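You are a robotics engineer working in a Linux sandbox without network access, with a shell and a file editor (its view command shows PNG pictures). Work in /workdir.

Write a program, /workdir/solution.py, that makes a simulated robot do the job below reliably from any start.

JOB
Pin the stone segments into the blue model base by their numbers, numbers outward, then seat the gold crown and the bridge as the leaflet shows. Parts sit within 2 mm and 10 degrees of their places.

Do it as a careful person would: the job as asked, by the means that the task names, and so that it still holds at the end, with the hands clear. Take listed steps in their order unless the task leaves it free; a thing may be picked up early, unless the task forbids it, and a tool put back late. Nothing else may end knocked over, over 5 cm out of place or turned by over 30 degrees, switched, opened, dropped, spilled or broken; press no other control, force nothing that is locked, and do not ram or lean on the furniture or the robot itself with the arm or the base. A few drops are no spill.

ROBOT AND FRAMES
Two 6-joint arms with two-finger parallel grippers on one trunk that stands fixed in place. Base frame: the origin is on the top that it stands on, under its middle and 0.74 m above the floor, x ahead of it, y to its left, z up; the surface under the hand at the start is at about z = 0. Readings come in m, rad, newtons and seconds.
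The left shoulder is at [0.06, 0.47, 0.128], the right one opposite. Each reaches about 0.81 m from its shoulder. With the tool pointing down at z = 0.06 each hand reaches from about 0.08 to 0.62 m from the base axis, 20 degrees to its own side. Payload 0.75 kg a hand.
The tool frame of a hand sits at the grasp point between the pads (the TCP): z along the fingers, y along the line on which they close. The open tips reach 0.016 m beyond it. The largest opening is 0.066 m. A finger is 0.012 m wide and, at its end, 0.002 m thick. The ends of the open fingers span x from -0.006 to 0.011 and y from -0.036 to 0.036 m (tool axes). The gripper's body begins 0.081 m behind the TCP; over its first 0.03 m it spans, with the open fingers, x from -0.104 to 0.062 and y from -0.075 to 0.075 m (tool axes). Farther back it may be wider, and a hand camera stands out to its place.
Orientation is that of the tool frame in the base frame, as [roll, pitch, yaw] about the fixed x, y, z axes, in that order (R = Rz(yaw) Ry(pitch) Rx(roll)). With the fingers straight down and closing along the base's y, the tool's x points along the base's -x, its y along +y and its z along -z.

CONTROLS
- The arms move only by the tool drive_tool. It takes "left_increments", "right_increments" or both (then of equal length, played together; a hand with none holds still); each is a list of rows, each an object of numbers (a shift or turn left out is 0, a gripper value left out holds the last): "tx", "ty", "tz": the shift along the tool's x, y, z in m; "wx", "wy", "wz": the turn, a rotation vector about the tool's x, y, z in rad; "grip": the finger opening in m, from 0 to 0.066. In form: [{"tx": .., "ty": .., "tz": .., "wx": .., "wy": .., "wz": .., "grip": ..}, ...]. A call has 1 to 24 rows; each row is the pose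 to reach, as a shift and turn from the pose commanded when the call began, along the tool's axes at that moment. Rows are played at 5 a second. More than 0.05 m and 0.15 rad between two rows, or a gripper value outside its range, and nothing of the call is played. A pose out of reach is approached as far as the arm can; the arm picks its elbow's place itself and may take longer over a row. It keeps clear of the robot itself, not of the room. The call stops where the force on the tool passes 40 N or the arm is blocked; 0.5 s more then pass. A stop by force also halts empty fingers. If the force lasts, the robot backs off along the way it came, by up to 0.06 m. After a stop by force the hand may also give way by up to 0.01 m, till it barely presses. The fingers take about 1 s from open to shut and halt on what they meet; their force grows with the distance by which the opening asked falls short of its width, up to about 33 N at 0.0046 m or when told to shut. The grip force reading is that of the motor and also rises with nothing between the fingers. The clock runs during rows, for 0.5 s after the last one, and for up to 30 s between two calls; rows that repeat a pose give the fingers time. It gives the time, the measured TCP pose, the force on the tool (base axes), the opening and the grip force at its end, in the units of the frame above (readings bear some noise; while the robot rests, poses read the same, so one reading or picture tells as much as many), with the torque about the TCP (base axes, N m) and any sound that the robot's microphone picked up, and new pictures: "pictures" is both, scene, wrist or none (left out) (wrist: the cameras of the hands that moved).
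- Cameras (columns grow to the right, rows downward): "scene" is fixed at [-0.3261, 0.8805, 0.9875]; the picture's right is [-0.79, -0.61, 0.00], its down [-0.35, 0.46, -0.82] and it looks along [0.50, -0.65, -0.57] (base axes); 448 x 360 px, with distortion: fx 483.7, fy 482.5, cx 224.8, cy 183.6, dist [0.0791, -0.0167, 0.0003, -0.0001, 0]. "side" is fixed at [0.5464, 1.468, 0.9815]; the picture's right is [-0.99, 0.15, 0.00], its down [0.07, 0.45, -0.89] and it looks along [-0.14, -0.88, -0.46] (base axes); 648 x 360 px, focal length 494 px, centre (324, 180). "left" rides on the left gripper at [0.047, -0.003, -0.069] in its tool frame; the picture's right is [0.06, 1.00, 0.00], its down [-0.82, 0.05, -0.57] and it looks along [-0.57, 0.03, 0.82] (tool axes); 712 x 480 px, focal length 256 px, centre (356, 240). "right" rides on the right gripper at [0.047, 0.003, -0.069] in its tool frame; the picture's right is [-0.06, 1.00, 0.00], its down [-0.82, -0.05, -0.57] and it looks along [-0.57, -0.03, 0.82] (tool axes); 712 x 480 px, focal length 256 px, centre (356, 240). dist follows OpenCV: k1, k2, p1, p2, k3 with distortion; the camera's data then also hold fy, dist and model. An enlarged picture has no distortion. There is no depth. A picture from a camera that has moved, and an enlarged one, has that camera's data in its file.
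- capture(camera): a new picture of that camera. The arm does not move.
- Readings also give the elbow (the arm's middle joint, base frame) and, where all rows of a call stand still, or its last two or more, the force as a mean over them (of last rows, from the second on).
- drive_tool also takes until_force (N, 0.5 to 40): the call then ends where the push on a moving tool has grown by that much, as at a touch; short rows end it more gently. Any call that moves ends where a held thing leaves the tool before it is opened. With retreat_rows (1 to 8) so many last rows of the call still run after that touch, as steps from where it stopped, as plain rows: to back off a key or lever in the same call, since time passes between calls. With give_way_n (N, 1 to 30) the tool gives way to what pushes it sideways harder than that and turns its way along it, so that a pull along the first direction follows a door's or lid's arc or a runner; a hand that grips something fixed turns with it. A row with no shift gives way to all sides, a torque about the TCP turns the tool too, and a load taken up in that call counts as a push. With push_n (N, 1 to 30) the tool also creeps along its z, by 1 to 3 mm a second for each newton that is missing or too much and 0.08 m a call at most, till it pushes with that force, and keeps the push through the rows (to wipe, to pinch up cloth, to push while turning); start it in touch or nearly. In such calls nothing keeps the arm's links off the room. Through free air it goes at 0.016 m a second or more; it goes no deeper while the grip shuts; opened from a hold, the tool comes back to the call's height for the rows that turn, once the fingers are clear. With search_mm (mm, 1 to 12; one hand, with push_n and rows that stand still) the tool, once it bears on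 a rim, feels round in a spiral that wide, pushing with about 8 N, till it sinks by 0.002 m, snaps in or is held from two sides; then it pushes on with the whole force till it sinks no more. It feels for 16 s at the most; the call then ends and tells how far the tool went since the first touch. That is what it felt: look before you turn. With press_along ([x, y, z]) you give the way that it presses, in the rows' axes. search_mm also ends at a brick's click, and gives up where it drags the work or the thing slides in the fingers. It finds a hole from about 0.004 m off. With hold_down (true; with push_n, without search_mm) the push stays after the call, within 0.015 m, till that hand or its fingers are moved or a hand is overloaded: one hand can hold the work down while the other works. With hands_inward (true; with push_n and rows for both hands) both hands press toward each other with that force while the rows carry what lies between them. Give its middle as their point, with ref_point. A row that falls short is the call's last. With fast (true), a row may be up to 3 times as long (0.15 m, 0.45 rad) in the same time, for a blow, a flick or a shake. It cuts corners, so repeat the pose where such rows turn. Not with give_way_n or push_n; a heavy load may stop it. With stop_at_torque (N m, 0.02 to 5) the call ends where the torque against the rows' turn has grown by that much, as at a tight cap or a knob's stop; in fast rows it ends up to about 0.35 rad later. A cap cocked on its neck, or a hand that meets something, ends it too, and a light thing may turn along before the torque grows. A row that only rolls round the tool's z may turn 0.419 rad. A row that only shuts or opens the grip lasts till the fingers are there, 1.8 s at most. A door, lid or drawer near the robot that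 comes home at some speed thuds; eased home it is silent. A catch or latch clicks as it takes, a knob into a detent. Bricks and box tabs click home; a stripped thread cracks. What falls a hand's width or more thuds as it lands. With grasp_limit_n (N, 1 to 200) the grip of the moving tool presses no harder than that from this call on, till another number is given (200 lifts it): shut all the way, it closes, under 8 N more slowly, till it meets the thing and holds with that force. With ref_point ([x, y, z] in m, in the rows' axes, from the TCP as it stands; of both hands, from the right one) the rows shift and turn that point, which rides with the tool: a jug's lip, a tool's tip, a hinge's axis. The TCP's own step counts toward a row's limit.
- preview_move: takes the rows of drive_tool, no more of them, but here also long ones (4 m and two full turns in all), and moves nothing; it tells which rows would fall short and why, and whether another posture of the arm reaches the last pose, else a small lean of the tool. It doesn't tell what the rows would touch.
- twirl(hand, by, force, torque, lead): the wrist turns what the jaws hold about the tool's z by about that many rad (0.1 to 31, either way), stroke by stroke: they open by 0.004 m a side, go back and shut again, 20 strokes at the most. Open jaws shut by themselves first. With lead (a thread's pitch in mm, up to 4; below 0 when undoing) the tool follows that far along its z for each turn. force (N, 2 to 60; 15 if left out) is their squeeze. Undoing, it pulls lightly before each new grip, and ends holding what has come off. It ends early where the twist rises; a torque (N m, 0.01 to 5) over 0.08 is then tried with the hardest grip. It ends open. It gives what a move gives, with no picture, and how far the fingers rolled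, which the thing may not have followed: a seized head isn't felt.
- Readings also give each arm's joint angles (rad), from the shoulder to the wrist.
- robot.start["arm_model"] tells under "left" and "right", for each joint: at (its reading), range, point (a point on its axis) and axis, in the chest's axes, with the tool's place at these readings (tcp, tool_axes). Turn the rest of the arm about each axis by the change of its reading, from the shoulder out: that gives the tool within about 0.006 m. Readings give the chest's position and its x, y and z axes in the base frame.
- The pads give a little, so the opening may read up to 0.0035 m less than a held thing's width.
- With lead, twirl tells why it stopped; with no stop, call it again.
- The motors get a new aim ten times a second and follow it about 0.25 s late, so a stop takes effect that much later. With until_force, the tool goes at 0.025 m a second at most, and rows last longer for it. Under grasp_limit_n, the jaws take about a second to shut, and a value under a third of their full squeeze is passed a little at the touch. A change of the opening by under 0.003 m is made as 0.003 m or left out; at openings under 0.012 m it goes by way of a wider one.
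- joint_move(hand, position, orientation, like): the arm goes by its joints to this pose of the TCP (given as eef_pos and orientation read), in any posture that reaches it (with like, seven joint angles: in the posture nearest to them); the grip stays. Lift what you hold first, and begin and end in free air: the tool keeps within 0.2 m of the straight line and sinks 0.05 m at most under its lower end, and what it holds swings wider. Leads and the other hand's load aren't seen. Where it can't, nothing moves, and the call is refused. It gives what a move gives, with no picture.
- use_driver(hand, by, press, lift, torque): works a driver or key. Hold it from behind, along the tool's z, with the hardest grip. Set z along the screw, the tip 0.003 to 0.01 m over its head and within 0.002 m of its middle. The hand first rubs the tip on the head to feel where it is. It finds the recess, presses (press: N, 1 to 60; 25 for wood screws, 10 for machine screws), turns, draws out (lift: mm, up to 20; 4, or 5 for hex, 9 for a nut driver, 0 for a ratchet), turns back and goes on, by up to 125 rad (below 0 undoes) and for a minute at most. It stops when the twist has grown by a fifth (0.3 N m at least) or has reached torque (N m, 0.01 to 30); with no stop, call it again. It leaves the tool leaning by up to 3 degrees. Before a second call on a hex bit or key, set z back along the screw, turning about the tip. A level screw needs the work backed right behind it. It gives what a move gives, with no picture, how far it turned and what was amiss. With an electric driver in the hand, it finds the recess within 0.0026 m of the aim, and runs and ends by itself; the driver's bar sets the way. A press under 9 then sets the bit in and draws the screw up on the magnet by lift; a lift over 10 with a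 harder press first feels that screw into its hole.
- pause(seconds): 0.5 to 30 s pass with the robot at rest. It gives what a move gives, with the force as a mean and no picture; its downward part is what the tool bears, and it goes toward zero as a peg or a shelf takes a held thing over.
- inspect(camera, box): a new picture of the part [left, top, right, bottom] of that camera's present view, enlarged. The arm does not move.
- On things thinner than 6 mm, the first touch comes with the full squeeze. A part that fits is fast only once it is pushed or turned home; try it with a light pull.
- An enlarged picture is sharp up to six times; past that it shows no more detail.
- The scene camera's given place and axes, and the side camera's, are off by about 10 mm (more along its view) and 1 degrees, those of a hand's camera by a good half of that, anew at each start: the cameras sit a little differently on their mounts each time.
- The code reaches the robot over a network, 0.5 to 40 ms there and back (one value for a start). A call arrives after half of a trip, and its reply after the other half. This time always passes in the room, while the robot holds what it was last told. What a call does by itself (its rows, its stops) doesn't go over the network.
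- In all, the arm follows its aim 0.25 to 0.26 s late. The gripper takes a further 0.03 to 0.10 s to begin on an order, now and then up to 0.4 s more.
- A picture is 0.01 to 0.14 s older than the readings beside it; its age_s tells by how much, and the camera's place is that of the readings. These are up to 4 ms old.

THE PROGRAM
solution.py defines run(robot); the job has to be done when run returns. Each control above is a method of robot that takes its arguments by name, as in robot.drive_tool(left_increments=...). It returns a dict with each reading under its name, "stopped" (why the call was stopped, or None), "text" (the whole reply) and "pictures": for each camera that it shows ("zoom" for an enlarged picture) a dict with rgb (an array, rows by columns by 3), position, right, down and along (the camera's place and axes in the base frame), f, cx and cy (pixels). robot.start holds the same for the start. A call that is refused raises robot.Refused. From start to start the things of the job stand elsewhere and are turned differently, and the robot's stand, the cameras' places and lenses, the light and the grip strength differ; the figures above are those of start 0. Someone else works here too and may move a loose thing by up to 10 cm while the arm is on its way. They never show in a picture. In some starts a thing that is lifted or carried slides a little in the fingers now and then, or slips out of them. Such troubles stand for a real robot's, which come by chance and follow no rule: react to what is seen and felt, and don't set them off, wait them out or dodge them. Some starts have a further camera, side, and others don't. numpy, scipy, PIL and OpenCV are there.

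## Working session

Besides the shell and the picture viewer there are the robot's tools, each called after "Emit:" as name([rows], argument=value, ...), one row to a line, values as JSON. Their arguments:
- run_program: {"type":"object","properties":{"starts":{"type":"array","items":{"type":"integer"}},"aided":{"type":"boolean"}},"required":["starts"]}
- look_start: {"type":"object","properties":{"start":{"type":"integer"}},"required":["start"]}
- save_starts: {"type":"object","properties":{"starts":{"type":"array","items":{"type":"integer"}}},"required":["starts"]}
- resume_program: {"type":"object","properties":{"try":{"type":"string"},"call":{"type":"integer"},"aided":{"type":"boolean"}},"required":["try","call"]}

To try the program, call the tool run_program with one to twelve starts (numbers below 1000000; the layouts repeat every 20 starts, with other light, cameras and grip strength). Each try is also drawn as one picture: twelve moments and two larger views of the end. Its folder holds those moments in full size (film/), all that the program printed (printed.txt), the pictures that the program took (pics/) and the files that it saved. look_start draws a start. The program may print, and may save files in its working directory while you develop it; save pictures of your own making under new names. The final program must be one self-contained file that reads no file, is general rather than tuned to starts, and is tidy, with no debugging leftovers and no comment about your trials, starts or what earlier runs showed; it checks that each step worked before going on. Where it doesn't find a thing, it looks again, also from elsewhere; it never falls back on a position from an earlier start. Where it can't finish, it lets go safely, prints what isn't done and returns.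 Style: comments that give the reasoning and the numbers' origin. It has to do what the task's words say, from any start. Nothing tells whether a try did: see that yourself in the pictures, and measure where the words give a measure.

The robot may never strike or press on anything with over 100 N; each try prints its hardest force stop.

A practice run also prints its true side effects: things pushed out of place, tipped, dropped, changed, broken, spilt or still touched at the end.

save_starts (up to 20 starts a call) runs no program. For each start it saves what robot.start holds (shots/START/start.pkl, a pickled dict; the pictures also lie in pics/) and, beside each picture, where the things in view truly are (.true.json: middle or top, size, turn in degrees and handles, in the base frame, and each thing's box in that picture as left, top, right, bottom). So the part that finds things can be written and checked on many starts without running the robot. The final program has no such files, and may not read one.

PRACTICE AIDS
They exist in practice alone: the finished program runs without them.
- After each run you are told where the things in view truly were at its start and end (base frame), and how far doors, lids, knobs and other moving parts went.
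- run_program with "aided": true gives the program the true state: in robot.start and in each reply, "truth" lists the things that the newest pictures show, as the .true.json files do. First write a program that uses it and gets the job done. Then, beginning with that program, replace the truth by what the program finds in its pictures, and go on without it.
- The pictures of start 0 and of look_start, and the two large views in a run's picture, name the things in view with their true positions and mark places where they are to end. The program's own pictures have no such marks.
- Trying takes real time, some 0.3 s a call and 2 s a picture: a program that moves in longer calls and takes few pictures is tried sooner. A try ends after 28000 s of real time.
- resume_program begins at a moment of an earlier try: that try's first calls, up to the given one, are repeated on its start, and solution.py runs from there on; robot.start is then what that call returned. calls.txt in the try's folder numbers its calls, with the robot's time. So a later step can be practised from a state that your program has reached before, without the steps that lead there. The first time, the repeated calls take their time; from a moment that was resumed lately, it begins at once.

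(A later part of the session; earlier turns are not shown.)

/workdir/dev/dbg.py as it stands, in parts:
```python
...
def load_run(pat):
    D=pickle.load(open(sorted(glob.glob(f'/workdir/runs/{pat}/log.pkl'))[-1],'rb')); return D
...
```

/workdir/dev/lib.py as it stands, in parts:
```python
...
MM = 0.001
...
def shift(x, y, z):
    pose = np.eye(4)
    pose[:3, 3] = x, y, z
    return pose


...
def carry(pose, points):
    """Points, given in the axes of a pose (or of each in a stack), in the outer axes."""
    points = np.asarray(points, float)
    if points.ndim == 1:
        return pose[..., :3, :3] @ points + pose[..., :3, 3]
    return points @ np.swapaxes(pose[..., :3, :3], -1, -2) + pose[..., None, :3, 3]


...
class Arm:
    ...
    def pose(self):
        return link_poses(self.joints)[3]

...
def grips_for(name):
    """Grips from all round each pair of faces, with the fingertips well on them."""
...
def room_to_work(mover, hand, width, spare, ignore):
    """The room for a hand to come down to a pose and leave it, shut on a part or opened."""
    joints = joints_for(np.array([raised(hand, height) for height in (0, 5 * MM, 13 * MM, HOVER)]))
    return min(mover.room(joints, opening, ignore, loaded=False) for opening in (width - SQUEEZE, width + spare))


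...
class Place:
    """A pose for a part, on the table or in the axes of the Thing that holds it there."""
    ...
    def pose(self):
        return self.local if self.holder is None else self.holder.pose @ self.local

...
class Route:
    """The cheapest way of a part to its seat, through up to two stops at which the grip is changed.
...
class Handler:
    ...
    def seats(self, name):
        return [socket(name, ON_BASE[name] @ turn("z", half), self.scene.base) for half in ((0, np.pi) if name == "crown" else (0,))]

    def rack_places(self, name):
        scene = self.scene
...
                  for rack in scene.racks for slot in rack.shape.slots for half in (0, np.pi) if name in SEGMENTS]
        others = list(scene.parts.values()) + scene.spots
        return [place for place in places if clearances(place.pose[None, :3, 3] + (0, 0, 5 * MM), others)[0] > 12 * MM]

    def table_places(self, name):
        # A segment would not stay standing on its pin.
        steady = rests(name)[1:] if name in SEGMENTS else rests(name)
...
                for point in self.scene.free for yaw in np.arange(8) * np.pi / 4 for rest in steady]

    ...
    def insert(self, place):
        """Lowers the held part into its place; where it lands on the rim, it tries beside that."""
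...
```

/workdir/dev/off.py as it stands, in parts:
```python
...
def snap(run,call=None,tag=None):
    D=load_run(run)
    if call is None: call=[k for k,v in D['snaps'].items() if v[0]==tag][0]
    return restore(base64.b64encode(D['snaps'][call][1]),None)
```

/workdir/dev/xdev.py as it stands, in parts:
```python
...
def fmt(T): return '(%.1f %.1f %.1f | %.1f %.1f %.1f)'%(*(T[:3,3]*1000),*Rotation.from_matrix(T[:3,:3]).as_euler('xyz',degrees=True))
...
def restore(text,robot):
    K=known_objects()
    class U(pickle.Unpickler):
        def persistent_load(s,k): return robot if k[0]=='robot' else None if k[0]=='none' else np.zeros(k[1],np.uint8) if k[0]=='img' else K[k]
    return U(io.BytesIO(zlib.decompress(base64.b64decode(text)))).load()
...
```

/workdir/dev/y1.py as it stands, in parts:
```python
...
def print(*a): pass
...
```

```bash
cd /workdir/dev/src; cat n_handling.py o_job.py
```

```text
# ---------------------------------------------------------------------------
# Picking up and putting in
# ---------------------------------------------------------------------------

PIN_LENGTH = -PIN[-1][2] * MM
STUMP_HEIGHT = 4.2 * MM


def socket(name, local, holder):
    """The Place of a part on its pin or stump. With two thirds of that entered, it slides home by itself."""
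    depth = PIN_LENGTH if name in SEGMENTS else STUMP_HEIGHT
    return Place(local, holder, depth, 0.35 * depth)


class Handler:
    """Moves parts from place to place."""

    def __init__(self, scout):
        self.scout, self.mover, self.arm, self.scene = scout, scout.mover, scout.arm, scout.scene
        self.held = None        # the name of the part in the hand
        self.in_hand = None     # its Fit in the hand's axes

    def seats(self, name):
        return [socket(name, ON_BASE[name] @ turn("z", half), self.scene.base) for half in ((0, np.pi) if name == "crown" else (0,))]

    def rack_places(self, name):
        scene = self.scene
        places = [socket(name, slot @ turn("z", half), rack)
                  for rack in scene.racks for slot in rack.shape.slots for half in (0, np.pi) if name in SEGMENTS]
        others = list(scene.parts.values()) + scene.spots
        return [place for place in places if clearances(place.pose[None, :3, 3] + (0, 0, 5 * MM), others)[0] > 12 * MM]

    def table_places(self, name):
        # A segment would not stay standing on its pin.
        steady = rests(name)[1:] if name in SEGMENTS else rests(name)
        return [Place(shift(*point, 0) @ turn("z", yaw) @ rest, slack=1.5 * MM)
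                for point in self.scene.free for yaw in np.arange(8) * np.pi / 4 for rest in steady]

    def plan(self, name):
        """The grip (pose and width) for a part, and the Place to take it to next."""
        grips, start, ignore = grips_for(name), None, []
        if self.held:
            grips += Grips(inverse(self.in_hand.pose)[None], np.array([self.arm.opening + SQUEEZE]), np.zeros(1))
        else:
            part = self.scene.parts[name]
            start, ignore = Place(part.pose), [part]
            # What lies on the table shows its height there better than the calibration does.
            foot = carry(part.pose, part.shape.corners)[:, 2].min()
            if foot < 3 * MM:
                start = Place(shift(0, 0, -foot) @ part.pose)
        racks, table = self.rack_places(name), self.table_places(name)
        # First the quick search; last one in which a finger may brush what lies close by.
        for stops, leeway, limit in ((racks, 0.5 * MM, 6.5), (racks + table, 0.5 * MM, 20), (racks + table, 2.8 * MM, np.inf)):
            cost, grip, place = Route(self.mover, grips, start, self.seats(name), stops, ignore, leeway).first_step(limit)
            if cost < limit:
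                dev(" plan", name, "cost %.1f" % cost, "tilt %d" % (np.arccos(-grips.poses[grip][2, 2]) / DEG), "w %.0f" % (grips.widths[grip] / MM), "to", "table" if place.holder is None else "base" if place.holder is self.scene.base else "rack")  # dev
                return grips.poses[grip], grips.widths[grip], place
        raise Trouble("there is no way to take it to its place")

    def opening_for(self, hand, width, ignore, most):
        """The widest opening round a part, up to so much more than its width, for which there is room."""
        spares = np.linspace(most, SPARE_OPENING / 2, 5)
        return width + next((spare for spare in spares if room_to_work(self.mover, hand, width, spare, ignore) > 0), spares[-1])

    def pick(self, name, grip, width):
        arm, part = self.arm, self.scene.parts[name]
        arm.set_grip(self.opening_for(part.pose @ grip, width, [part], 2 * SPARE_OPENING))
        self.mover.travel(raised(part.pose @ grip, HOVER))
        self.scout.measure(part, spread(1.0 * MM, 2 * DEG))
        hand = part.pose @ grip
        # A part that stands on its pin falls at a touch, so the fingers come down straight.
        arm.settle(raised(hand, HOVER), shift(*FINGER_TIP), np.array([5, 1.5, 5]) * MM, tries=2)
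        arm.settle(raised(hand, 3 * MM), shift(*FINGER_TIP), 1.0 * MM)
        # Too deep is better than too high. A tip may rest on the table here, which says nothing about the joints.
        for _ in range(3):
            arm.slide(raised(hand, -0.6 * MM), learn=False)
            if (carry(arm.pose, FINGER_TIP) - carry(hand, FINGER_TIP))[2] < 0.6 * MM:
                break
        expected = inverse(arm.pose) @ part.pose
        arm.set_grip(0, grasp_limit_n=20)
        dev(" grip %.1f of %.1f" % (arm.opening / MM, width / MM), arm.reply["right_grasp_force"])  # dev
        # The pads give by up to 3.5 mm.
        if not -4.5 * MM < arm.opening - width < 2.5 * MM:
            raise Lost(part)
        del self.scene.parts[name]
        # The fingers centre it between them.
        expected[1, 3] -= (expected @ grip)[1, 3]
        self.hold(name, Fit(expected, spread(0.8 * MM, 3 * DEG)))
        arm.slide(raised(arm.pose, HOVER))
        self.measure_load()

    def hold(self, name, fit):
        self.held, self.in_hand = name, fit
        self.arm.load = carry(fit.pose, PARTS[name].corners) if name else np.zeros((0, 3))

    @property
    def load(self):
        return Thing(PARTS[self.held], self.arm.pose @ self.in_hand.pose)

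    def search_load(self):
        """The Fit of a part that has slid by up to 8 mm, or swung, along the fingers' faces."""
        arm, shape = self.arm, PARTS[self.held]
        view = self.scout.view_of(carry(arm.pose, FINGER_TIP), 30 * MM, [])
        slides = np.array([(x, 0, z) for x in np.arange(-8, 8.1, 0.8) for z in np.arange(-6, 9.1, 1.5)]) * MM @ arm.pose[:3, :3].T
        starts = []
        for angle in np.arange(-90, 91, 5) * DEG:
            pose = arm.pose @ shift(*FINGER_TIP) @ turn("y", angle) @ shift(*-FINGER_TIP) @ self.in_hand.pose
            search = EdgeSearch(view.picture, shape, pose, view.blockers)
            if len(search.shown) > 30:
                scores = search.contrasts(pose, slides) - 0.1 * abs(angle)
                starts += [(scores[i], shift(*slides[i]) @ pose) for i in np.argsort(-scores)[:6]]
        doubt, fits = spread(np.array([1.2, 0.4, 1.5]) * MM, np.array([2, 4, 3]) * DEG), []
        for _, pose in sorted(starts, key=lambda start: -start[0])[:36]:
            for _ in range(2):
                fit = fit_edges(view.picture, shape, seen_from(inverse(arm.pose), Fit(inverse(arm.pose) @ pose, doubt)), view.blockers, pose, 6)
                pose = fit.pose
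            fits.append(fit)
        fit = max(fits, key=lambda fit: fit.match)
        devfit(view.picture, shape, Fit(self.load.pose, fit.cov), fit, view.blockers)  # dev
        return fit

    def measure_load(self):
        """Finds how the part sits between the fingers now."""
        arm, last = self.arm, self.in_hand
        if arm.has_lost_load():
            raise Trouble("it has slipped out of the fingers")
        prior = Fit(last.pose, last.cov + spread(np.array([0.4, 0.15, 0.4]) * MM, np.array([0.6, 1.5, 0.6]) * DEG))
        fit = self.scout.sighting(PARTS[self.held], seen_from(inverse(arm.pose), prior), self.scene.solids)
        if fit.match < 0.8:
            found = self.search_load()
            fit = found if found.match > fit.match + 0.06 else fit
            dev("  swung", round(fit.match, 2), fmt(inverse(arm.pose @ last.pose) @ fit.pose))  # dev
            if fit.match < 0.66:
                raise Trouble("it does not show between the fingers")
        self.hold(self.held, seen_from(arm.pose, fit))
        distance, angle = gap_between(last.pose, self.in_hand.pose)
        if distance > 2.5 * MM or angle > 6 * DEG:
            raise NoWay("it has slid in the fingers")

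    def hand_for(self, place, x=0.0, y=0.0, z=0.0):
        """The hand's pose that has the part so far beside (in its own axes) and above a place."""
        return shift(0, 0, z) @ place.pose @ shift(x, y, 0) @ inverse(self.in_hand.pose)

    def offset(self, place):
        """Where the held part's leading end is, against where it is to be, in the place's axes."""
        end = np.array([0, 0, -place.depth if self.held in SEGMENTS else 0])
        return carry(inverse(place.pose) @ self.load.pose, end) - end

    def put(self, place):
        arm, name = self.arm, self.held
        # Its neighbour is a millimetre away, so a segment comes down a little to the other side.
        aside = -1.2 * MM if place.holder is self.scene.base and name in SEGMENTS else 0
        self.mover.travel(self.hand_for(place, x=aside, z=place.approach))
        self.measure_load()
        if place.holder is None:
            arm.slide(self.hand_for(place, z=4 * MM))
            arm.slide(self.hand_for(place), learn=False)
        else:
            self.scout.measure(place.holder, spread(2.5 * MM, (*LEVEL, 2 * DEG)), [self.load])
            arm.slide(self.hand_for(place, x=aside, z=place.poised + 0.7 * MM))
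            self.insert(place)
        self.release(place)

    def insert(self, place):
        """Lowers the held part into its place; where it lands on the rim, it tries beside that."""
        arm, depth = self.arm, place.depth
        end = shift(0, 0, -depth if self.held in SEGMENTS else 0)
        snapshot((self, place), "insert %s" % self.held)  # dev
        drift = np.zeros(2)
        # The taper catches from about 0.8 mm off across the pin, which is also what pictures may err by.
        for attempt, x in enumerate(np.array([0, 0.8, -0.8, 0, 1.5, -1.5, 0.6, -0.6, 2.2, -2.2]) * MM):
            if attempt % 3 == 0:
                self.scout.measure(place.holder, spread(0.6 * MM, (*LEVEL, 0.5 * DEG)), [self.load])
                self.measure_load()
            arm.settle(self.hand_for(place, x, 0, place.poised), self.in_hand.pose @ end, np.array([0.5, 0.8, 1.0]) * MM, tries=4)
            dev("  over", (self.offset(place) / MM).round(1))  # dev
            arm.slide(self.hand_for(place, *((x, 0) - drift), depth - 3.5 * MM), learn=False)
            dev("  in", (self.offset(place) / MM).round(1), arm.reply["right_ft_force"])  # dev
            drift += 0.5 * (self.offset(place)[:2] - (x, 0))
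            if self.offset(place)[2] < depth - 1.5 * MM:
                arm.slide(self.hand_for(place, *self.offset(place)[:2] / 2, place.slack - 1 * MM), learn=False)
                dev("  down", (self.offset(place) / MM).round(1), arm.reply["right_ft_force"])  # dev
                self.measure_load()
                dev("  seen", (self.offset(place) / MM).round(1))  # dev
                if self.offset(place)[2] < place.slack + 1.5 * MM:
                    return
            arm.slide(self.hand_for(place, x, 0, place.poised))
        raise Trouble("it does not go in")

    def release(self, place):
        arm, name = self.arm, self.held
        part = Part(PARTS[name], place.pose, holder=place.holder)
        self.hold(None, None)
        arm.set_grip(self.opening_for(arm.pose, arm.opening + SQUEEZE, [], SPARE_OPENING))
        self.scene.parts[name] = part
        arm.slide(raised(arm.pose, HOVER))
        if place.holder is not self.scene.base:
            self.scout.measure(part, spread(1.5 * MM, 3 * DEG))
            dev("  left", fmt(inverse(place.pose) @ part.pose))  # dev
            # A slot places a part better than one picture does.
            distance, angle = error_of(name, part.pose, place.pose)
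            if place.holder and distance < 1.5 * MM and angle < 4 * DEG:
                part.pose = place.pose

    def set_down(self):
        """Lets the held part go just over a bare patch of table, whichever way up it is."""
        arm, mover = self.arm, self.mover
        for point, pose in product(self.scene.free, orientations(heading(arm.pose) + np.pi + np.arange(8) * np.pi / 4, (0, 0.4, -0.4), (0,))):
            pose = shift(*point - carry(pose, FINGER_TIP)[:2], TABLE_MARGIN - mover.lowest(pose)) @ pose
            if mover.room(joints_for(np.array([pose, raised(pose, HOVER)])), arm.opening + 2 * SPARE_OPENING, loaded=False) > -MM:
                with suppress(NoWay):
                    mover.travel(raised(pose, HOVER))
                    arm.slide(raised(pose, -TABLE_MARGIN), learn=False)
                    self.hold(None, None)
                    arm.set_grip(arm.opening + 2 * SPARE_OPENING)
                    return arm.slide(raised(pose, 40 * MM))
        raise Trouble("there is no room to set it down")

    def press(self, name, depth):
        """Pushes a part home with the shut fingertips; the soft joints make about a newton of each millimetre."""
        arm, part = self.arm, self.scene.parts[name]
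        top = carry(part.pose, (0, 0, part.shape.corners[:, 2].max()))
        arm.set_grip(0)
        for pose in orientations(heading(part.pose) + np.array([1, 3, 0, 2]) * np.pi / 2, (0, 0.3, -0.3), (0,)):
            pose[:3, 3] = top - pose[:3, :3] @ FINGER_TIP
            if self.mover.room(joints_for(np.array([pose, raised(pose, HOVER)])), ignore=[part]) > -MM:
                self.mover.travel(raised(pose, HOVER))
                self.scout.measure(self.scene.base, spread(1.5 * MM, (*LEVEL, 1 * DEG)))
                pose[:3, 3] += carry(part.pose, (0, 0, part.shape.corners[:, 2].max())) - top
                arm.settle(raised(pose, 9 * MM), shift(*FINGER_TIP), 1.0 * MM)
                arm.slide(raised(pose, -depth), pace=0.004, learn=False)
                dev("  pressed", arm.reply["right_ft_force"], fmt(inverse(pose) @ arm.pose))  # dev
                return arm.slide(raised(pose, HOVER))

    def suits(self, place):
        """Whether the grip, as it has turned out, leaves the hand room at a place."""
        hand, width = self.hand_for(place, z=place.slack), self.arm.opening + SQUEEZE
        return (room_to_work(self.mover, hand, width, SPARE_OPENING / 2, []) > -1.2 * MM
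                and self.mover.is_allowed(self.hand_for(place), 3 * MM))

    def install(self, name):
        """Takes a part to its seat, changing the grip on the way if need be."""
        place = None
        for _ in range(12):
            try:
                if not self.held:
                    grip, width, place = self.plan(name)
                    self.pick(name, grip, width)
                if not place or not self.suits(place):
                    place = self.plan(name)[2]
                self.put(place)
                if place.holder is self.scene.base:
                    return
            except NoWay as reason:
                place = None
                dev("NOWAY", reason)  # dev
                print(f"Planning anew for part {name}: {reason}.")
        raise Trouble("no grip suits its place")


# ---------------------------------------------------------------------------
# The job
# ---------------------------------------------------------------------------

class Job:
    # So many troubles with one part, and it is left out.
    PATIENCE = 10

    def __init__(self, robot):
        self.arm, self.scene = Arm(robot), Scene()
        self.mover = Mover(self.arm, self.scene)
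        self.scout = Scout(self.mover)
        self.handler = Handler(self.scout)
        self.mapped = False     # whether the Scene is up to date
        self.current = None     # the name of the part that is being worked on
        self.checked = set()    # the parts that were last seen well seated
        self.troubles = dict.fromkeys([None, *PARTS], 0)
        self.troubles_in_hand = 0

    def check(self, name):
        """Makes sure that a part sits right; one that stands high is pressed, and else taken out again."""
        self.current = name
        self.checked.discard(name)
        for depth in (6 * MM, 14 * MM, 0):
            if self.scout.height_in_seat(name) < 1.3 * MM:
                return self.checked.add(name)
            if depth:
                self.handler.press(name, depth)
        self.scene.parts[name].holder = None
        raise Trouble("it does not go home")

    def wanted(self):
        """The parts, in the leaflet's order, that are not given up; a cap also needs what it covers."""
        return [name for name in PARTS if all(self.troubles[each] < self.PATIENCE for each in (name, *COVERS.get(name, ())))]

    def assemble(self):
        """Goes on from whatever state the work is in, to its end."""
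        scene, handler = self.scene, self.handler
        if not scene.base:
            self.scout.calibrate()
        if not self.mapped:
            # Each survey holds the camera differently, so that the fingers hide something else.
            self.scout.explore(0.5 * np.sin(2.4 * sum(self.troubles.values())), handler.held)
            self.mapped = True
        dev(sorted(map(str, scene.parts)))  # dev
        if handler.held and (self.troubles_in_hand > 1 or handler.held not in self.wanted()):
            handler.set_down()
            raise Trouble("it has been set down for a new grip")
        for name in self.wanted():
            if name not in scene.seated:
                self.current = name
                dev("==", name)  # dev
                snapshot(self, "install %s" % name)  # dev
                if name not in scene.parts and name != handler.held:
                    raise Trouble("it has not been found")
                handler.install(name)
                self.check(name)
            elif name not in self.checked:
                self.check(name)
        # A later step may have upset an earlier one.
        dev("== final")  # dev
        snapshot(self, "final")  # dev
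        for name in sorted(self.wanted(), key=lambda name: COVERS.get(name, (name,))[-1]):
            self.check(name)

    def recover(self, trouble):
        """Gets the hand clear, and forgets what may no longer be true."""
        arm, scene, handler = self.arm, self.scene, self.handler
        self.troubles[self.current] += 1
        self.mapped = False
        if arm.has_lost_load():
            handler.hold(None, None)
        self.troubles_in_hand = self.troubles_in_hand + 1 if handler.held else 0
        lost = getattr(trouble, "thing", None)
        scene.racks = [rack for rack in scene.racks if rack is not lost]
        for name, part in list(scene.parts.items()):
            if part is lost or (name == self.current and part.holder is not scene.base):
                del scene.parts[name]
                self.checked.discard(name)
                scene.spots.append(Thing(SPOT, shift(*part.middle[:2], scene.level_at(part.middle))))
        self.lift()
        self.mover.note_failure(arm.joints)

    def lift(self):
        """Draws the hand straight up out of whatever it is among, without what it was not meant to hold."""
        arm = self.arm
        with suppress(Trouble):
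            if not self.handler.held and arm.grip == 0:
                arm.set_grip(arm.opening + SPARE_OPENING)
            if self.mover.lowest(arm.pose) < Mover.CRUISE_HEIGHT - 20 * MM:
                arm.slide(raised(arm.pose, HOVER))

    def work(self):
        while self.troubles[None] < self.PATIENCE and sum(self.troubles.values()) < 4 * self.PATIENCE:
            try:
                return self.assemble()
            except Exception as trouble:    # whatever it was, the remedy is to get clear and look again
                if DEV["calls"] > DEV.get("limit", 1e9): raise  # dev
                dev("TROUBLE", trouble if isinstance(trouble, Trouble) else "!!" + traceback.format_exc()[-900:])  # dev
                print(f"Looking again (part {self.current}): {trouble}.")
                self.recover(trouble)
                snapshot(self, "trouble")  # dev

    def withdraw(self):
        """Sets down what is still held, and takes the hand well away from the model."""
        with suppress(Trouble):
            if self.handler.held:
                self.handler.set_down()
        self.lift()
        with suppress(Trouble):
            self.mover.travel(HUB)


def run(robot):
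    park_left_arm(robot)
    job = Job(robot)
    job.work()
    job.withdraw()
    undone = [str(name) for name in PARTS if name not in job.checked]
    print("Not done: seating " + ", ".join(undone) + "." if undone else "All nine segments, the crown and the bridge are seated.")
```

```bash
cd /workdir/dev; cat off.py xdev.py y1.py y3.py sm.py vw.py t_p8.py build.py ed.py; ls ../runs | tail -15
```

```text
"""offline access to snapshots"""
from dbg import *
import lib
exec(open('/workdir/dev/xdev.py').read().split('_look=Arm.look')[0].replace('def fmt','def _fmt').replace('def dev(','def _dev(').replace('def devfit(','def _devfit('))
_x=open('/workdir/dev/xdev.py').read(); exec('class Tap: pass\n'+_x[_x.index('import io, base64'):_x.index('_follow=Arm.follow')])
def snap(run,call=None,tag=None):
    D=load_run(run)
    if call is None: call=[k for k,v in D['snaps'].items() if v[0]==tag][0]
    return restore(base64.b64encode(D['snaps'][call][1]),None)
import pickle, time, traceback
np.set_printoptions(precision=2, suppress=True, linewidth=200)
DEV=dict(lines=[],pics=[],fits=[],calls=0,time=0,truth={},truths=[])
def fmt(T): return '(%.1f %.1f %.1f | %.1f %.1f %.1f)'%(*(T[:3,3]*1000),*Rotation.from_matrix(T[:3,:3]).as_euler('xyz',degrees=True))
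def dev(*a): DEV['lines'].append('%4d %4.0fs p%d '%(DEV['calls'],DEV['time'],len(DEV['pics'])-1)+' '.join(map(str,a)))
def shape_name(s):
    for k,v in [*PARTS.items(),('base',model_with(())),('BASE',BASE),('rack0',RACKS[0]),('rack1',RACKS[1]),('stand',STAND),('spot',SPOT)]:
        if v is s: return k
    return 'base' if s.lofts[0].paint=='blue' else 'hand'
def devfit(picture,shape,prior,fit,blockers):
    DEV['fits'].append(dict(pic=len(DEV['pics'])-1,shape=shape_name(shape),prior=(prior.pose,prior.cov),fit=(fit.pose,fit.cov,fit.match,fit.count),blockers=[(shape_name(b.shape),b.pose) for b in blockers]))
    dev('    fit',shape_name(shape),'m%.2f n%d'%(fit.match,fit.count),fmt(inverse(prior.pose)@fit.pose))
_look=Arm.look
def look(self,points=None):
    p=_look(self,points)
    DEV['pics'].append(dict(jpg=cv2.imencode('.jpg',p.raw,[1,96,cv2.IMWRITE_JPEG_SAMPLING_FACTOR,cv2.IMWRITE_JPEG_SAMPLING_FACTOR_444])[1],f=p.f,cx=p.centre[0]+.5,cy=p.centre[1]+.5,reading=p.reading,opening=p.opening,pose=p.pose,hand=p.hand,call=DEV['calls']))
    return p
Arm.look=look
class Tap:
    def __init__(s,R): s.R=R; s.Refused=R.Refused; s.start=R.start; s.take(R.start)
    def take(s,r):
        DEV['time']=r.get('time_s',DEV['time'])
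        if r.get('truth'): DEV['truths'].append((DEV['calls'],r['truth']))
        if r.get('sound') or r.get('sounds'): dev('SOUND',r.get('sound') or r.get('sounds'))
        return r
    def __getattr__(s,n):
        def call(**k):
            DEV['calls']+=1
            if DEV['calls']>DEV.get('limit',1e9): raise RuntimeError('limit')
            return s.take(getattr(s.R,n)(**k))
        return call
def save(scout):
    A=scout.arm; S=scout.scene
    DEV.update(given=A.given_camera,camera=A.camera,offsets=A.offsets,tint=scout.tint,wall=S.wall,free=S.free,things=[(shape_name(t.shape),t.pose,t.shape.corners) for t in S.things])
    pickle.dump(DEV,open('log.pkl','wb')); open('dev.txt','w').write('\n'.join(DEV['lines'])+'\n')
import io, base64, zlib
def known_objects():
    K={('s',k):v for k,v in [*PARTS.items(),('base',model_with(())),('BASE',BASE),('rack0',RACKS[0]),('rack1',RACKS[1]),('stand',STAND),('spot',SPOT)]}
    K.update({('c',c.__name__):c for c in (Scout,Handler,Mover,Arm,Scene,Part,Thing,Fit,Shape,Loft,Place,Picture)}); 
    if 'Job' in globals(): K['c','Job']=Job
    return K
def snapshot(obj,tag):
    ids={id(v):k for k,v in known_objects().items()}
    class P(pickle.Pickler):
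        def persistent_id(s,o):
            if isinstance(o,Tap): return ('robot',0)
            if isinstance(o,ConvexHull): return ('none',0)
            if isinstance(o,np.ndarray) and o.dtype==np.uint8 and o.size>100000: return ('img',o.shape)
            return ids.get(id(o))
    b=io.BytesIO(); P(b).dump(obj); DEV.setdefault('snaps',{})[DEV['calls']]=(tag,zlib.compress(b.getvalue())); dev('SNAP',tag)
def restore(text,robot):
    K=known_objects()
    class U(pickle.Unpickler):
        def persistent_load(s,k): return robot if k[0]=='robot' else None if k[0]=='none' else np.zeros(k[1],np.uint8) if k[0]=='img' else K[k]
    return U(io.BytesIO(zlib.decompress(base64.b64decode(text)))).load()
_follow=Arm.follow
def follow(self,legs,pace=0.04,learn=True):
    r0,a0,l0=self.reading,self.aim,self.learnt.copy()
    try: _follow(self,legs,pace,learn)
    finally: DEV.setdefault('moves',[]).append(dict(call=DEV['calls'],start=r0,aim0=a0,path=np.vstack(legs)-self.offsets,end=self.reading,aim=self.aim,learnt=l0,learn=learn,pace=pace,force=self.reply['right_ft_force'],grip=self.grip))
Arm.follow=follow
_run=run
_init=Job.__init__
def init(self,robot): _init(self,robot); DEV['job']=self
Job.__init__=init
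_print=print
def print(*a): pass
def finish():
    J=DEV.pop('job'); save(J.scout); _print(len(J.checked),'checked;',sum('TROUBLE' in l for l in DEV['lines']),'troubles')
def run(robot):
    try: _run(Tap(robot))
    except Exception: dev(traceback.format_exc()[-700:])
    finally: finish()
def run(robot):
    robot=Tap(robot); J=restore(SNAP,robot); DEV['calls']=SNAP_CALL; DEV['job']=J
    try:
        if 'HOOK' in globals(): HOOK(J)
        J.work(); J.withdraw()
    except Exception: dev(traceback.format_exc()[-700:])
    finally: finish()
"""compact summary of runs: python3 sm.py 022 [start]"""
import sys,glob,re
for f in sorted(glob.glob(f'/workdir/runs/{sys.argv[1]}_start{sys.argv[2] if len(sys.argv)>2 else "*"}/dev.txt'),key=lambda f:int(re.findall(r'start(\d+)',f)[0])):
    out=f.split('/')[-2]+':'; L=open(f).read().split('\n'); n=0
    for l in L:
        m=re.match(r' *(\d+) +(\d+)s p(-?\d+) (.*)',l)
        if not m:
            if l.strip() and not l.startswith(' ') and l[:60] not in out: out+=' !!'+l[:60]
            continue
        c,t,p,x=m.groups(); w=x.split()
        if x.startswith('=='): out+=f' |{w[1]}@{c}'
        elif x.startswith(' plan'): out+=f' {w[-1][0].upper()}{w[3]}/{w[5]}'
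        elif x.startswith('  in'): n+=1
        elif x.startswith('  left'):
            v=[float(a) for a in re.findall(r'-?\d+\.\d',x)]; out+=(f'x{n}' if n>1 else '')+('' if max(map(abs,v[:3]))<1.3 and max(map(abs,v[3:]))<4 else '~%.0f/%.0f'%(max(map(abs,v[:3])),max(map(abs,v[3:])))); n=0
        elif x.startswith('  check'):
            v=[float(a) for a in re.findall(r'-?\d+\.\d+',x)]; out+=(f'x{n}' if n>1 else '')+('' if v[0]>.8 and max(map(abs,v[1:4]))<1 and max(map(abs,v[4:7]))<4 and (len(v)<8 or v[7]>.75) else f' <p{p} '+x[8:].replace(' | ','|')+'>'); n=0
        elif x.startswith('PREVIEW'): out+=' pv'
        elif x.startswith('  swung') and max(abs(float(a)) for a in re.findall(r'-?\d+\.\d+',x))<1.5: out+=' sw'
        elif x.startswith(('  pressed','TROUBLE','NOWAY','  swung','SOUND','Trace','CHECK')): out+=f' [{c} p{p} {x.strip().replace('TROUBLE','T:').replace('there is ','').replace('it has ','')[:48 if 'swung' in x or 'pressed' in x else 26]}]'; n=0
        elif x.startswith('survey'): out+=' S('+','.join(w[1:4])+')'
        elif x.startswith("['") and x.count(',')<10: out+=' miss'+','.join(k for k in '1 2 3 4 5 6 7 8 9 crown bridge'.split() if repr(k) not in x)
    out=re.sub(r"( pv)+",lambda m:" pv%d"%(len(m[0])//3),out); out=re.sub(r"( \[\d+ p\d+ NOWAY no clear way\])+",lambda m:m[0][:m[0].index("]")+1]+"*%d"%m[0].count("["),out); print(out[:2600],f'END {c} {t}s')
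"""python3 vw.py RUN cols scale pic... : pictures of a run with the fits drawn (prefix r = raw)."""
from dbg import *
import sys
def shape_of(n,opening=0.02):
    return {**PARTS,'base':model_with(()),'BASE':BASE,'rack0':RACKS[0],'rack1':RACKS[1],'stand':STAND,'spot':SPOT}.get(n) or hand_shape(round(opening,3))
def picture(D,i):
    l=dict(D['pics'][i]); l['rgb']=cv2.imdecode(l['jpg'],1); p=Picture(l,l['pose']); p.reading,p.opening,p.hand=l['reading'],l['opening'],l['hand']; return p
def blockers_of(f,p): return [Thing(shape_of(n,p.opening),T) for n,T in f['blockers']]
if __name__=='__main__':
    D=load_run(sys.argv[1]); ims=[]; labels=[]
    for a in sys.argv[4:]:
        i=int(a.lstrip('r')); p=picture(D,i); im=show(p)
        if a[0]!='r':
            for f in D['fits']:
                if f['pic']==i: draw(im,p,shape_of(f['shape']),f['fit'][0],blockers_of(f,p))
        ims.append(im); labels.append(i)
    cv2.imwrite('/tmp/m.png',mont(ims,int(sys.argv[2]),float(sys.argv[3]),labels))
from off import *
import sys
class R:
    class Refused(Exception): pass
    def preview_move(s,**k): return {'text':'every row is in reach'}
for run,tag,name in (('026_start2','install 8',8),('026_start9','install 8',8),('026_start5','install 7',7),('026_start8','install crown','crown'),('026_start8','install 8',8)):
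    J=snap(run,tag=tag); J.arm.robot=R(); t=time.time()
    try: g,w,p=J.handler.plan(name); print(fmt(J.scene.parts[name].pose@g),fmt(g@shift(*FINGER_TIP)),fmt(p.pose),'%.0fs'%(time.time()-t))
    except Trouble as e: print(e)
import sys,glob,os,re
d=os.path.dirname(os.path.abspath(__file__))
src=''.join(open(f).read() for f in sorted(glob.glob(d+'/src/*.py')))
open(d+'/lib.py','w').write(src+'\ndef dev(*a): print(*a)\ndef devfit(*a): pass\ndef snapshot(*a): pass\n')
if len(sys.argv)>1:
    if sys.argv[1]=='final': src=''.join(l for l in src.splitlines(True) if not l.rstrip().endswith('# dev'))
    extra=''.join('\n\n'+open(f).read() for f in sys.argv[1:] if f!='final')
    open(d+'/../solution.py','w').write(src+extra)
def sub(f,a,b,n=1):
    f='/workdir/dev/src/'+f; s=open(f).read(); assert a in s,(f,a); open(f,'w').write(s.replace(a,b,n))
def between(f,a,b,new):
    """replace from the start of a up to (not including) b"""
    f='/workdir/dev/src/'+f; s=open(f).read(); i=s.index(a); j=s.index(b,i+1) if b else len(s); open(f,'w').write(s[:i]+new+s[j:])
026_start6
026_start7
026_start8
026_start9
027_start11
027_start12
027_start13
027_start14
027_start15
027_start16
027_start17
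027_start18
027_start19
027_start2
027_start9
```

```bash
cd /workdir/dev; python3 sm.py 027 12 | cut -c1-220 | head -70; ls ../runs/027_start12 ../runs/027_start12/film; ls ../runs/027_start12/pics | wc -l
```

```text
027_start12: S(2,1,10) |1@107 R5.0/41 B0.5/0 sw |2@168 T8.5/89 R5.5/41 B0.9/11 sw |3@257 B0.0/0 |4@294 B1.3/11 |5@329 pv5 R4.4/25 B0.9/11x2 |6@408 B0.8/0 |7@438 [438 p116 T: no way to take it to it] S(2,1,0) miss7 |7@457
../runs/027_start12:
calls.txt
dev.txt
film
film.png
log.pkl
pics
printed.txt
solution.py

../runs/027_start12/film:
00_0s.png
01_38s.png
02_81s.png
03_123s.png
04_185s.png
05_257s.png
06_398s.png
07_550s.png
08_723s.png
09_850s.png
10_992s.png
11_1126s.png
512
```

```bash
cd /workdir/dev; python3 sm.py 027 12 | cut -c200-2000; grep -n -A12 "== 7" ../runs/027_start12/dev.txt | head -60 | cut -c1-200
```

```text
S(2,1,0) miss7 |7@457 [457 p122 T: not been found] S(2,1,0) miss7 |7@475 [475 p128 T: not been found] S(2,1,0) miss7 |7@493 [493 p134 T: not been found] S(2,1,1) |7@518 [518 p142 T: no way to take it to it] S(2,1,1) |7@549 [549 p151 T: no way to take it to it] S(2,1,0) miss7 |7@568 [568 p157 T: not been found] S(2,1,1) |7@597 [597 p166 T: no way to take it to it] S(2,1,1) |7@624 [624 p174 T: no way to take it to it] S(2,1,1) |7@651 [651 p182 T: no way to take it to it] S(2,1,1) |8@678 R5.4/48 B0.6/11 |9@741 R5.4/48x3 B0.9/11 |crown@819 B2.0/0 |final@856 <p237 2 m0.97 (-0.0 0.9 1.3|0.0 0.1 0.3) 0.9> END 883 1120s
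205: 438  578s p116 == 7
206- 438  578s p116 SNAP install 7
207- 438  578s p116 TROUBLE there is no way to take it to its place
208- 439  581s p116 SNAP trouble
209- 457  596s p122     fit base m0.92 n1671 (0.0 -0.2 -0.7 | 0.2 -0.1 0.0)
210- 457  596s p122 survey 2 1 0 4 3 -0.582
211- 457  596s p122 ['1', '2', '3', '4', '5', '6', '8', '9', 'bridge', 'crown']
212: 457  596s p122 == 7
213- 457  596s p122 SNAP install 7
214- 457  596s p122 TROUBLE it has not been found
215- 457  596s p122 SNAP trouble
216- 475  615s p128     fit base m0.93 n1665 (0.4 -0.1 -0.2 | 0.2 -0.2 -0.1)
217- 475  615s p128 survey 2 1 0 4 3 -0.586
218- 475  615s p128 ['1', '2', '3', '4', '5', '6', '8', '9', 'bridge', 'crown']
219: 475  615s p128 == 7
220- 475  615s p128 SNAP install 7
221- 475  615s p128 TROUBLE it has not been found
222- 475  615s p128 SNAP trouble
223- 493  632s p134     fit base m0.92 n1673 (-0.2 -0.2 0.2 | 0.2 -0.1 0.1)
224- 493  632s p134 survey 2 1 0 3 3 -0.582
225- 493  632s p134 ['1', '2', '3', '4', '5', '6', '8', '9', 'bridge', 'crown']
226: 493  632s p134 == 7
227- 493  632s p134 SNAP install 7
228- 493  632s p134 TROUBLE it has not been found
229- 493  632s p134 SNAP trouble
230- 511  650s p140     fit base m0.92 n1684 (0.1 -0.1 -0.2 | 0.1 -0.2 -0.0)
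231- 511  650s p140 survey 2 1 1 9 3 -0.583
232- 514  657s p141  view 7 [0.94] 447 8 False
233- 518  667s p142  view 7 [0.94 0.91] 851 999 True
234- 518  667s p142 ['1', '2', '3', '4', '5', '6', '7', '8', '9', 'bridge', 'crown']
235: 518  667s p142 == 7
236- 518  667s p142 SNAP install 7
237- 518  667s p142 TROUBLE there is no way to take it to its place
238- 519  670s p142 SNAP trouble
239- 537  686s p148     fit base m0.91 n1679 (-0.0 0.3 -0.1 | 0.2 -0.2 -0.1)
240- 537  686s p148 survey 2 1 1 5 3 -0.583
241- 541  694s p149  view 7 [0.96] 458 2 False
242- 545  702s p150  view 7 [0.93 0.92] 885 25 False
243- 549  711s p151  view 7 [0.93 0.92 0.92] 1245 999 True
244- 549  711s p151 ['1', '2', '3', '4', '5', '6', '7', '8', '9', 'bridge', 'crown']
245: 549  711s p151 == 7
246- 549  711s p151 SNAP install 7
247- 549  711s p151 TROUBLE there is no way to take it to its place
248- 550  714s p151 SNAP trouble
249- 568  729s p157     fit base m0.92 n1683 (-0.1 -0.0 0.3 | 0.2 -0.1 0.0)
250- 568  729s p157 survey 2 1 0 3 3 -0.582
251- 568  729s p157 ['1', '2', '3', '4', '5', '6', '8', '9', 'bridge', 'crown']
252: 568  729s p157 == 7
253- 568  729s p157 SNAP install 7
254- 568  729s p157 TROUBLE it has not been found
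255- 568  729s p157 SNAP trouble
256- 586  745s p163     fit base m0.90 n1765 (0.0 0.0 -0.1 | 0.3 -0.2 0.1)
257- 586  745s p163 survey 2 1 1 5 3 -0.586
258- 589  752s p164  view 7 [0.93] 456 9 False
259- 593  760s p165  view 7 [0.91 0.92] 863 26 False
260- 597  769s p166  view 7 [0.91 0.92 0.95] 1225 999 True
261- 597  769s p166 ['1', '2', '3', '4', '5', '6', '7', '8', '9', 'bridge', 'crown']
262: 597  769s p166 == 7
263- 597  769s p166 SNAP install 7
264- 597  769s p166 TROUBLE there is no way to take it to its place
```

View /workdir/runs/027_start12/film/11_1126s.png

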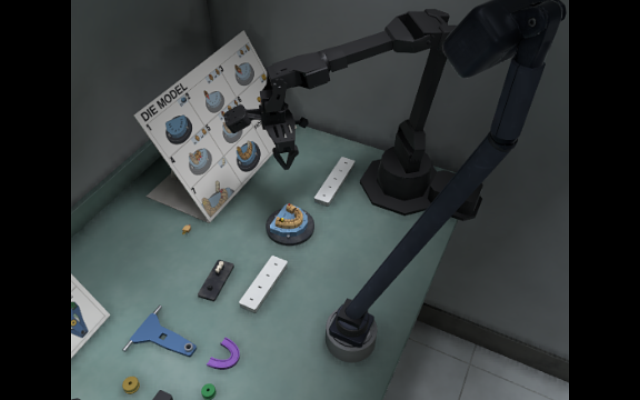

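```bash
cd /workdir/dev; cat > /tmp/t1.py <<'E'
import sys; sys.path.insert(0,'/workdir/dev')
from off import *
import glob,json
D=load_run('027_start12')
for t in D['truths'][0][1]: 
    if 'leaf' in str(t).lower() or 'sheet' in str(t).lower() or 'card' in str(t).lower(): print(t)
print([t.get('name') for t in D['truths'][0][1]])
for r in sorted(glob.glob('/workdir/runs/027_start*'))+sorted(glob.glob('/workdir/runs/026_start*')):
    r=r.split('/')[-1]; D=load_run(r)
    c=sorted(D['snaps'])[0]; J=restore(base64.b64encode(D['snaps'][c][1]),None)
    s=[]
    for l in J.scene.leaflets:
        y=l.shape.corners[:,1]; a,b=carry(l.pose,[(0,y.min(),0),(0,y.max(),0)]); s.append('%s %s w%.3f'%(np.round(a[:2],3),np.round(b[:2],3),np.ptp(y)))
    print(r,s)
E
sed -i 's/^from off/np=__import__("numpy"); np.set_printoptions(precision=3)\nfrom off/' /tmp/t1.py; python3 /tmp/t1.py 2>&1 | cut -c1-400
```

```text
{'name': 'leaflet', 'centre': [0.558, 0.375, 0.133], 'size': [0.42, 0.193, 0.265], 'yaw': -90.0, 'tilt': 0, 'foot_top_z': [0.0, 0.265]}
['blue model base', 'molar segment', 'crown die', 'three-tooth segment', 'left incisor segment', 'right incisor segment', 'canine segment', 'premolar die', 'gap segment', 'bridge die', 'gold crown', 'porcelain bridge', 'incisal pin', 'post rack', 'green upper model', 'leaflet']
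027_start11 ['[ 0.53 -0.41] [0.47 0.  ] w0.424']
027_start12 ['[ 0.42 -0.56] [ 0.43 -0.14] w0.425']
027_start13 ['[ 0.52 -0.5 ] [ 0.42 -0.07] w0.442']
027_start14 ['[ 0.49 -0.41] [0.46 0.01] w0.427']
027_start15 ['[ 0.48 -0.34] [0.44 0.08] w0.423']
027_start16 ['[ 0.49 -0.42] [0.46 0.  ] w0.425']
027_start17 ['[ 0.45 -0.42] [ 0.5 -0. ] w0.423']
027_start18 ['[ 0.45 -0.37] [0.47 0.05] w0.424']
027_start19 ['[ 0.49 -0.51] [ 0.51 -0.09] w0.420']
027_start2 ['[ 0.43 -0.49] [ 0.53 -0.09] w0.421']
027_start9 ['[ 0.52 -0.44] [ 0.47 -0.01] w0.430']
026_start10 ['[ 0.44 -0.41] [0.42 0.01] w0.421']
026_start2 ['[ 0.43 -0.5 ] [ 0.53 -0.09] w0.422']
026_start4 ['[ 0.46 -0.53] [ 0.45 -0.1 ] w0.422']
026_start5 ['[ 0.51 -0.37] [0.47 0.06] w0.425']
026_start6 ['[ 0.53 -0.49] [ 0.47 -0.06] w0.440']
026_start7 ['[ 0.4  -0.43] [ 0.44 -0.01] w0.422']
026_start8 ['[ 0.49 -0.46] [ 0.42 -0.03] w0.436']
026_start9 ['[ 0.52 -0.44] [ 0.46 -0.01] w0.431']
```

```bash
cd /workdir/dev; cat > /tmp/t2.py <<'E'
import sys; sys.path.insert(0,'/workdir/dev')
from off import *
np.set_printoptions(precision=3,suppress=True,linewidth=200)
class R:
    class Refused(Exception): pass
    def preview_move(s,**k): return {'text':'every row is in reach'}
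J=snap('027_start12',call=438); J.arm.robot=R()
H=J.handler; part=J.scene.parts[7]; print(fmt(part.pose)); print(part.pose[:3,:3])
print([ (np.round(c.middle,3),round(c.shape.radius,3)) for c in J.scene.clutter], J.scene.free)
grips=grips_for(7); foot=carry(part.pose,part.shape.corners)[:,2].min(); start=Place(shift(0,0,-foot)@part.pose)
r=Route(J.mover,grips,start,H.seats(7),H.rack_places(7)+H.table_places(7),[part],2.8*MM)
ok=np.flatnonzero(np.isfinite(r.costs[-1])); print(len(ok),'of',len(grips.poses))
seen=set()
for g in ok:
    h=r.hands[-1,g]; key=tuple(np.round(h[:3,:3],2).ravel())
    if key in seen: continue
    seen.add(key)
    print(g,'w%.0f'%(grips.widths[g]/MM),np.round(h[:3,2],2),np.round(h[:3,1],2),'%.1f'%r.costs[-1,g],'room %.1f'%(room_to_work(J.mover,h,grips.widths[g],4.5*MM,[part])/MM), 'noleaf %.1f'%(room_to_work(J.mover,h,grips.widths[g],4.5*MM,[part]+J.scene.leaflets)/MM), np.isfinite(r.costs[r.stops][:,g]).sum())
E
python3 /tmp/t2.py
```

```text
(  471.3   -93.7    3.7 |   87.6  -86.9    6.3)
[[ 0.054 -0.996  0.067]
 [ 0.006 -0.066 -0.998]
 [ 0.999  0.054  0.002]]
[(array([0.336, 0.154, 0.008]), np.float64(0.073)), (array([0.21 , 0.143, 0.008]), np.float64(0.043)), (array([0.032, 0.059, 0.008]), np.float64(0.026)), (array([0.007, 0.094, 0.008]), np.float64(0.015)), (array([0.477, 0.184, 0.008]), np.float64(0.013))] [[ 0.365 -0.328]
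 [ 0.142 -0.168]
 [ 0.356 -0.525]]
35 of 1364
64 w16 [-0.09  0.74 -0.67] [-1.   -0.07  0.05] 0.4 room -62.7 noleaf 0.1 27
86 w16 [-0.08  0.57 -0.82] [-1.   -0.07  0.05] 0.1 room -46.9 noleaf -0.0 16
95 w16 [-0.08  0.42 -0.91] [-1.   -0.07  0.05] 0.1 room -39.2 noleaf -0.2 18
104 w16 [-0.07  0.2  -0.98] [-1.   -0.07  0.05] 0.0 room -27.3 noleaf 0.0 18
112 w16 [-0.05 -0.01 -1.  ] [-1.   -0.07  0.05] 0.0 room -18.8 noleaf 0.2 21
445 w16 [-0.08  0.57 -0.82] [ 1.    0.07 -0.05] 0.1 room -53.5 noleaf -0.0 24
454 w16 [-0.08  0.42 -0.91] [ 1.    0.07 -0.05] 0.1 room -47.4 noleaf -0.2 19
463 w16 [-0.07  0.2  -0.98] [ 1.    0.07 -0.05] 0.0 room -33.0 noleaf 0.0 20
471 w16 [-0.05 -0.01 -1.  ] [ 1.    0.07 -0.05] 0.0 room -20.9 noleaf 0.2 22
1148 w31 [-0.05 -0.01 -1.  ] [ 0.07 -1.    0.  ] 0.0 room -24.5 noleaf -0.1 24
1154 w31 [-0.05 -0.01 -1.  ] [-0.07  1.   -0.  ] 0.0 room -36.9 noleaf -0.4 21
```

```bash
cd /workdir/dev; python3 vw.py 027_start12 3 0.62 r117 r118 r119 r120 r121 r125; cat src/f_colours.py | head -90
```

```text
# ---------------------------------------------------------------------------
# Colours, told apart by their tint against the table's, which cancels the light's cast
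# ---------------------------------------------------------------------------

def tints(rgb):
    """The logarithms of red over green and of blue over green."""
    logs = np.log(rgb + 4)
    return np.stack([logs[..., 0] - logs[..., 1], logs[..., 2] - logs[..., 1]], -1)


def outline_mask(picture, points, grow=0):
    """The pixels within the convex outline of points."""
    mask = np.zeros(picture.size[::-1], np.uint8)
    outline = cv2.convexHull(np.clip(picture.pixels(points) * 8, -1e5, 1e5).round().astype(np.int32))
    cv2.fillConvexPoly(mask, outline, 1, shift=3)
    if grow:
        cv2.polylines(mask, [outline], True, 1, int(2 * grow), shift=3)
    return mask > 0


def regions(mask, least=1):
    """The pixels (column, row) of each connected region of a mask, the largest first."""
    count, labels, stats, _ = cv2.connectedComponentsWithStats(mask.astype(np.uint8))
    found = []
    for label in sorted(range(1, count), key=lambda i: -stats[i, 4]):
        left, top, width, height, area = stats[label]
        if area >= least:
            found.append(np.argwhere(labels[top:top + height, left:left + width] == label)[:, ::-1] + (left, top))
    return found


def all_pixels(picture):
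    return np.stack(np.meshgrid(*map(np.arange, picture.size)), -1)


def opened(mask, size=3):
    return cv2.morphologyEx(mask.astype(np.uint8), cv2.MORPH_OPEN, np.ones((size, size), np.uint8)) > 0


def hand_mask(picture):
    """The pixels that the fingers and their load cover, with a wide rim."""
    mask = np.zeros(picture.size[::-1], bool)
    for corners in [loft.corners for loft in hand_shape(round(picture.opening, 3)).lofts] + [picture.load]:
        if len(corners):
            mask |= outline_mask(picture, carry(picture.hand, corners), 3 * MM * picture.f / 0.1)
    if picture.opening < 55 * MM:
        # Then the knuckles show on both sides, from about 30 degrees off the fingers' direction on.
        rays = picture.rays(all_pixels(picture)) @ picture.hand[:3, :3]
        mask |= (-rays[..., 0] > 0.55 * rays[..., 2]) & (abs(rays[..., 1]) > 0.25 * rays[..., 2])
    return mask


def table_tint(picture):
    """The middle tint of the table, which fills most of the ground in front of the robot."""
    ground = picture.at_height(all_pixels(picture), 0)
    near = (abs(ground[..., :2] - (0.25, -0.25)) < (0.13, 0.25)).all(-1) & ~hand_mask(picture)
    return np.median(tints(picture.rgb[near]), axis=0)


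class Colours:
    """A picture's pixels by kind.

    Against the table, grey and white are tinted about (0.12, 0.05), the stone (0.35, -0.38),
    brass (0.25, -0.65), gold (0.3, -1.1), porcelain (0.17, -0.1), the stumps (0.9, 0) and the base (-0.15, 0.25).
    """

    def __init__(self, picture, tint):
        self.picture = picture
        red, blue = self.red, self.blueness = np.moveaxis(tints(picture.rgb) - tint, -1, 0)
        self.free = ~hand_mask(picture)
        self.bright = picture.rgb.max(2)
        greenish = self.free & (np.hypot(red + 0.03, blue + 0.01) < 0.095)
        self.level = np.percentile(self.bright[greenish], 70) if greenish.sum() > 500 else np.median(self.bright)
        self.table = greenish & (self.bright > 0.3 * self.level)
        self.warm = (red - blue > 0.36) & (self.bright > 0.15 * self.level)
        self.porcelain = (np.hypot(red - 0.18, blue + 0.12) < 0.1) & (self.bright > 0.6 * self.level)
        self.blue = self.free & (blue - red > 0.25) & (red < -0.03) & (self.bright > 0.3 * self.level)
        grey = self.free & ~self.table & (np.hypot(red - 0.13, blue - 0.03) < 0.17)
        self.pale = grey & (self.bright > 0.85 * self.level)
        self.dark = grey & ~self.pale
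```

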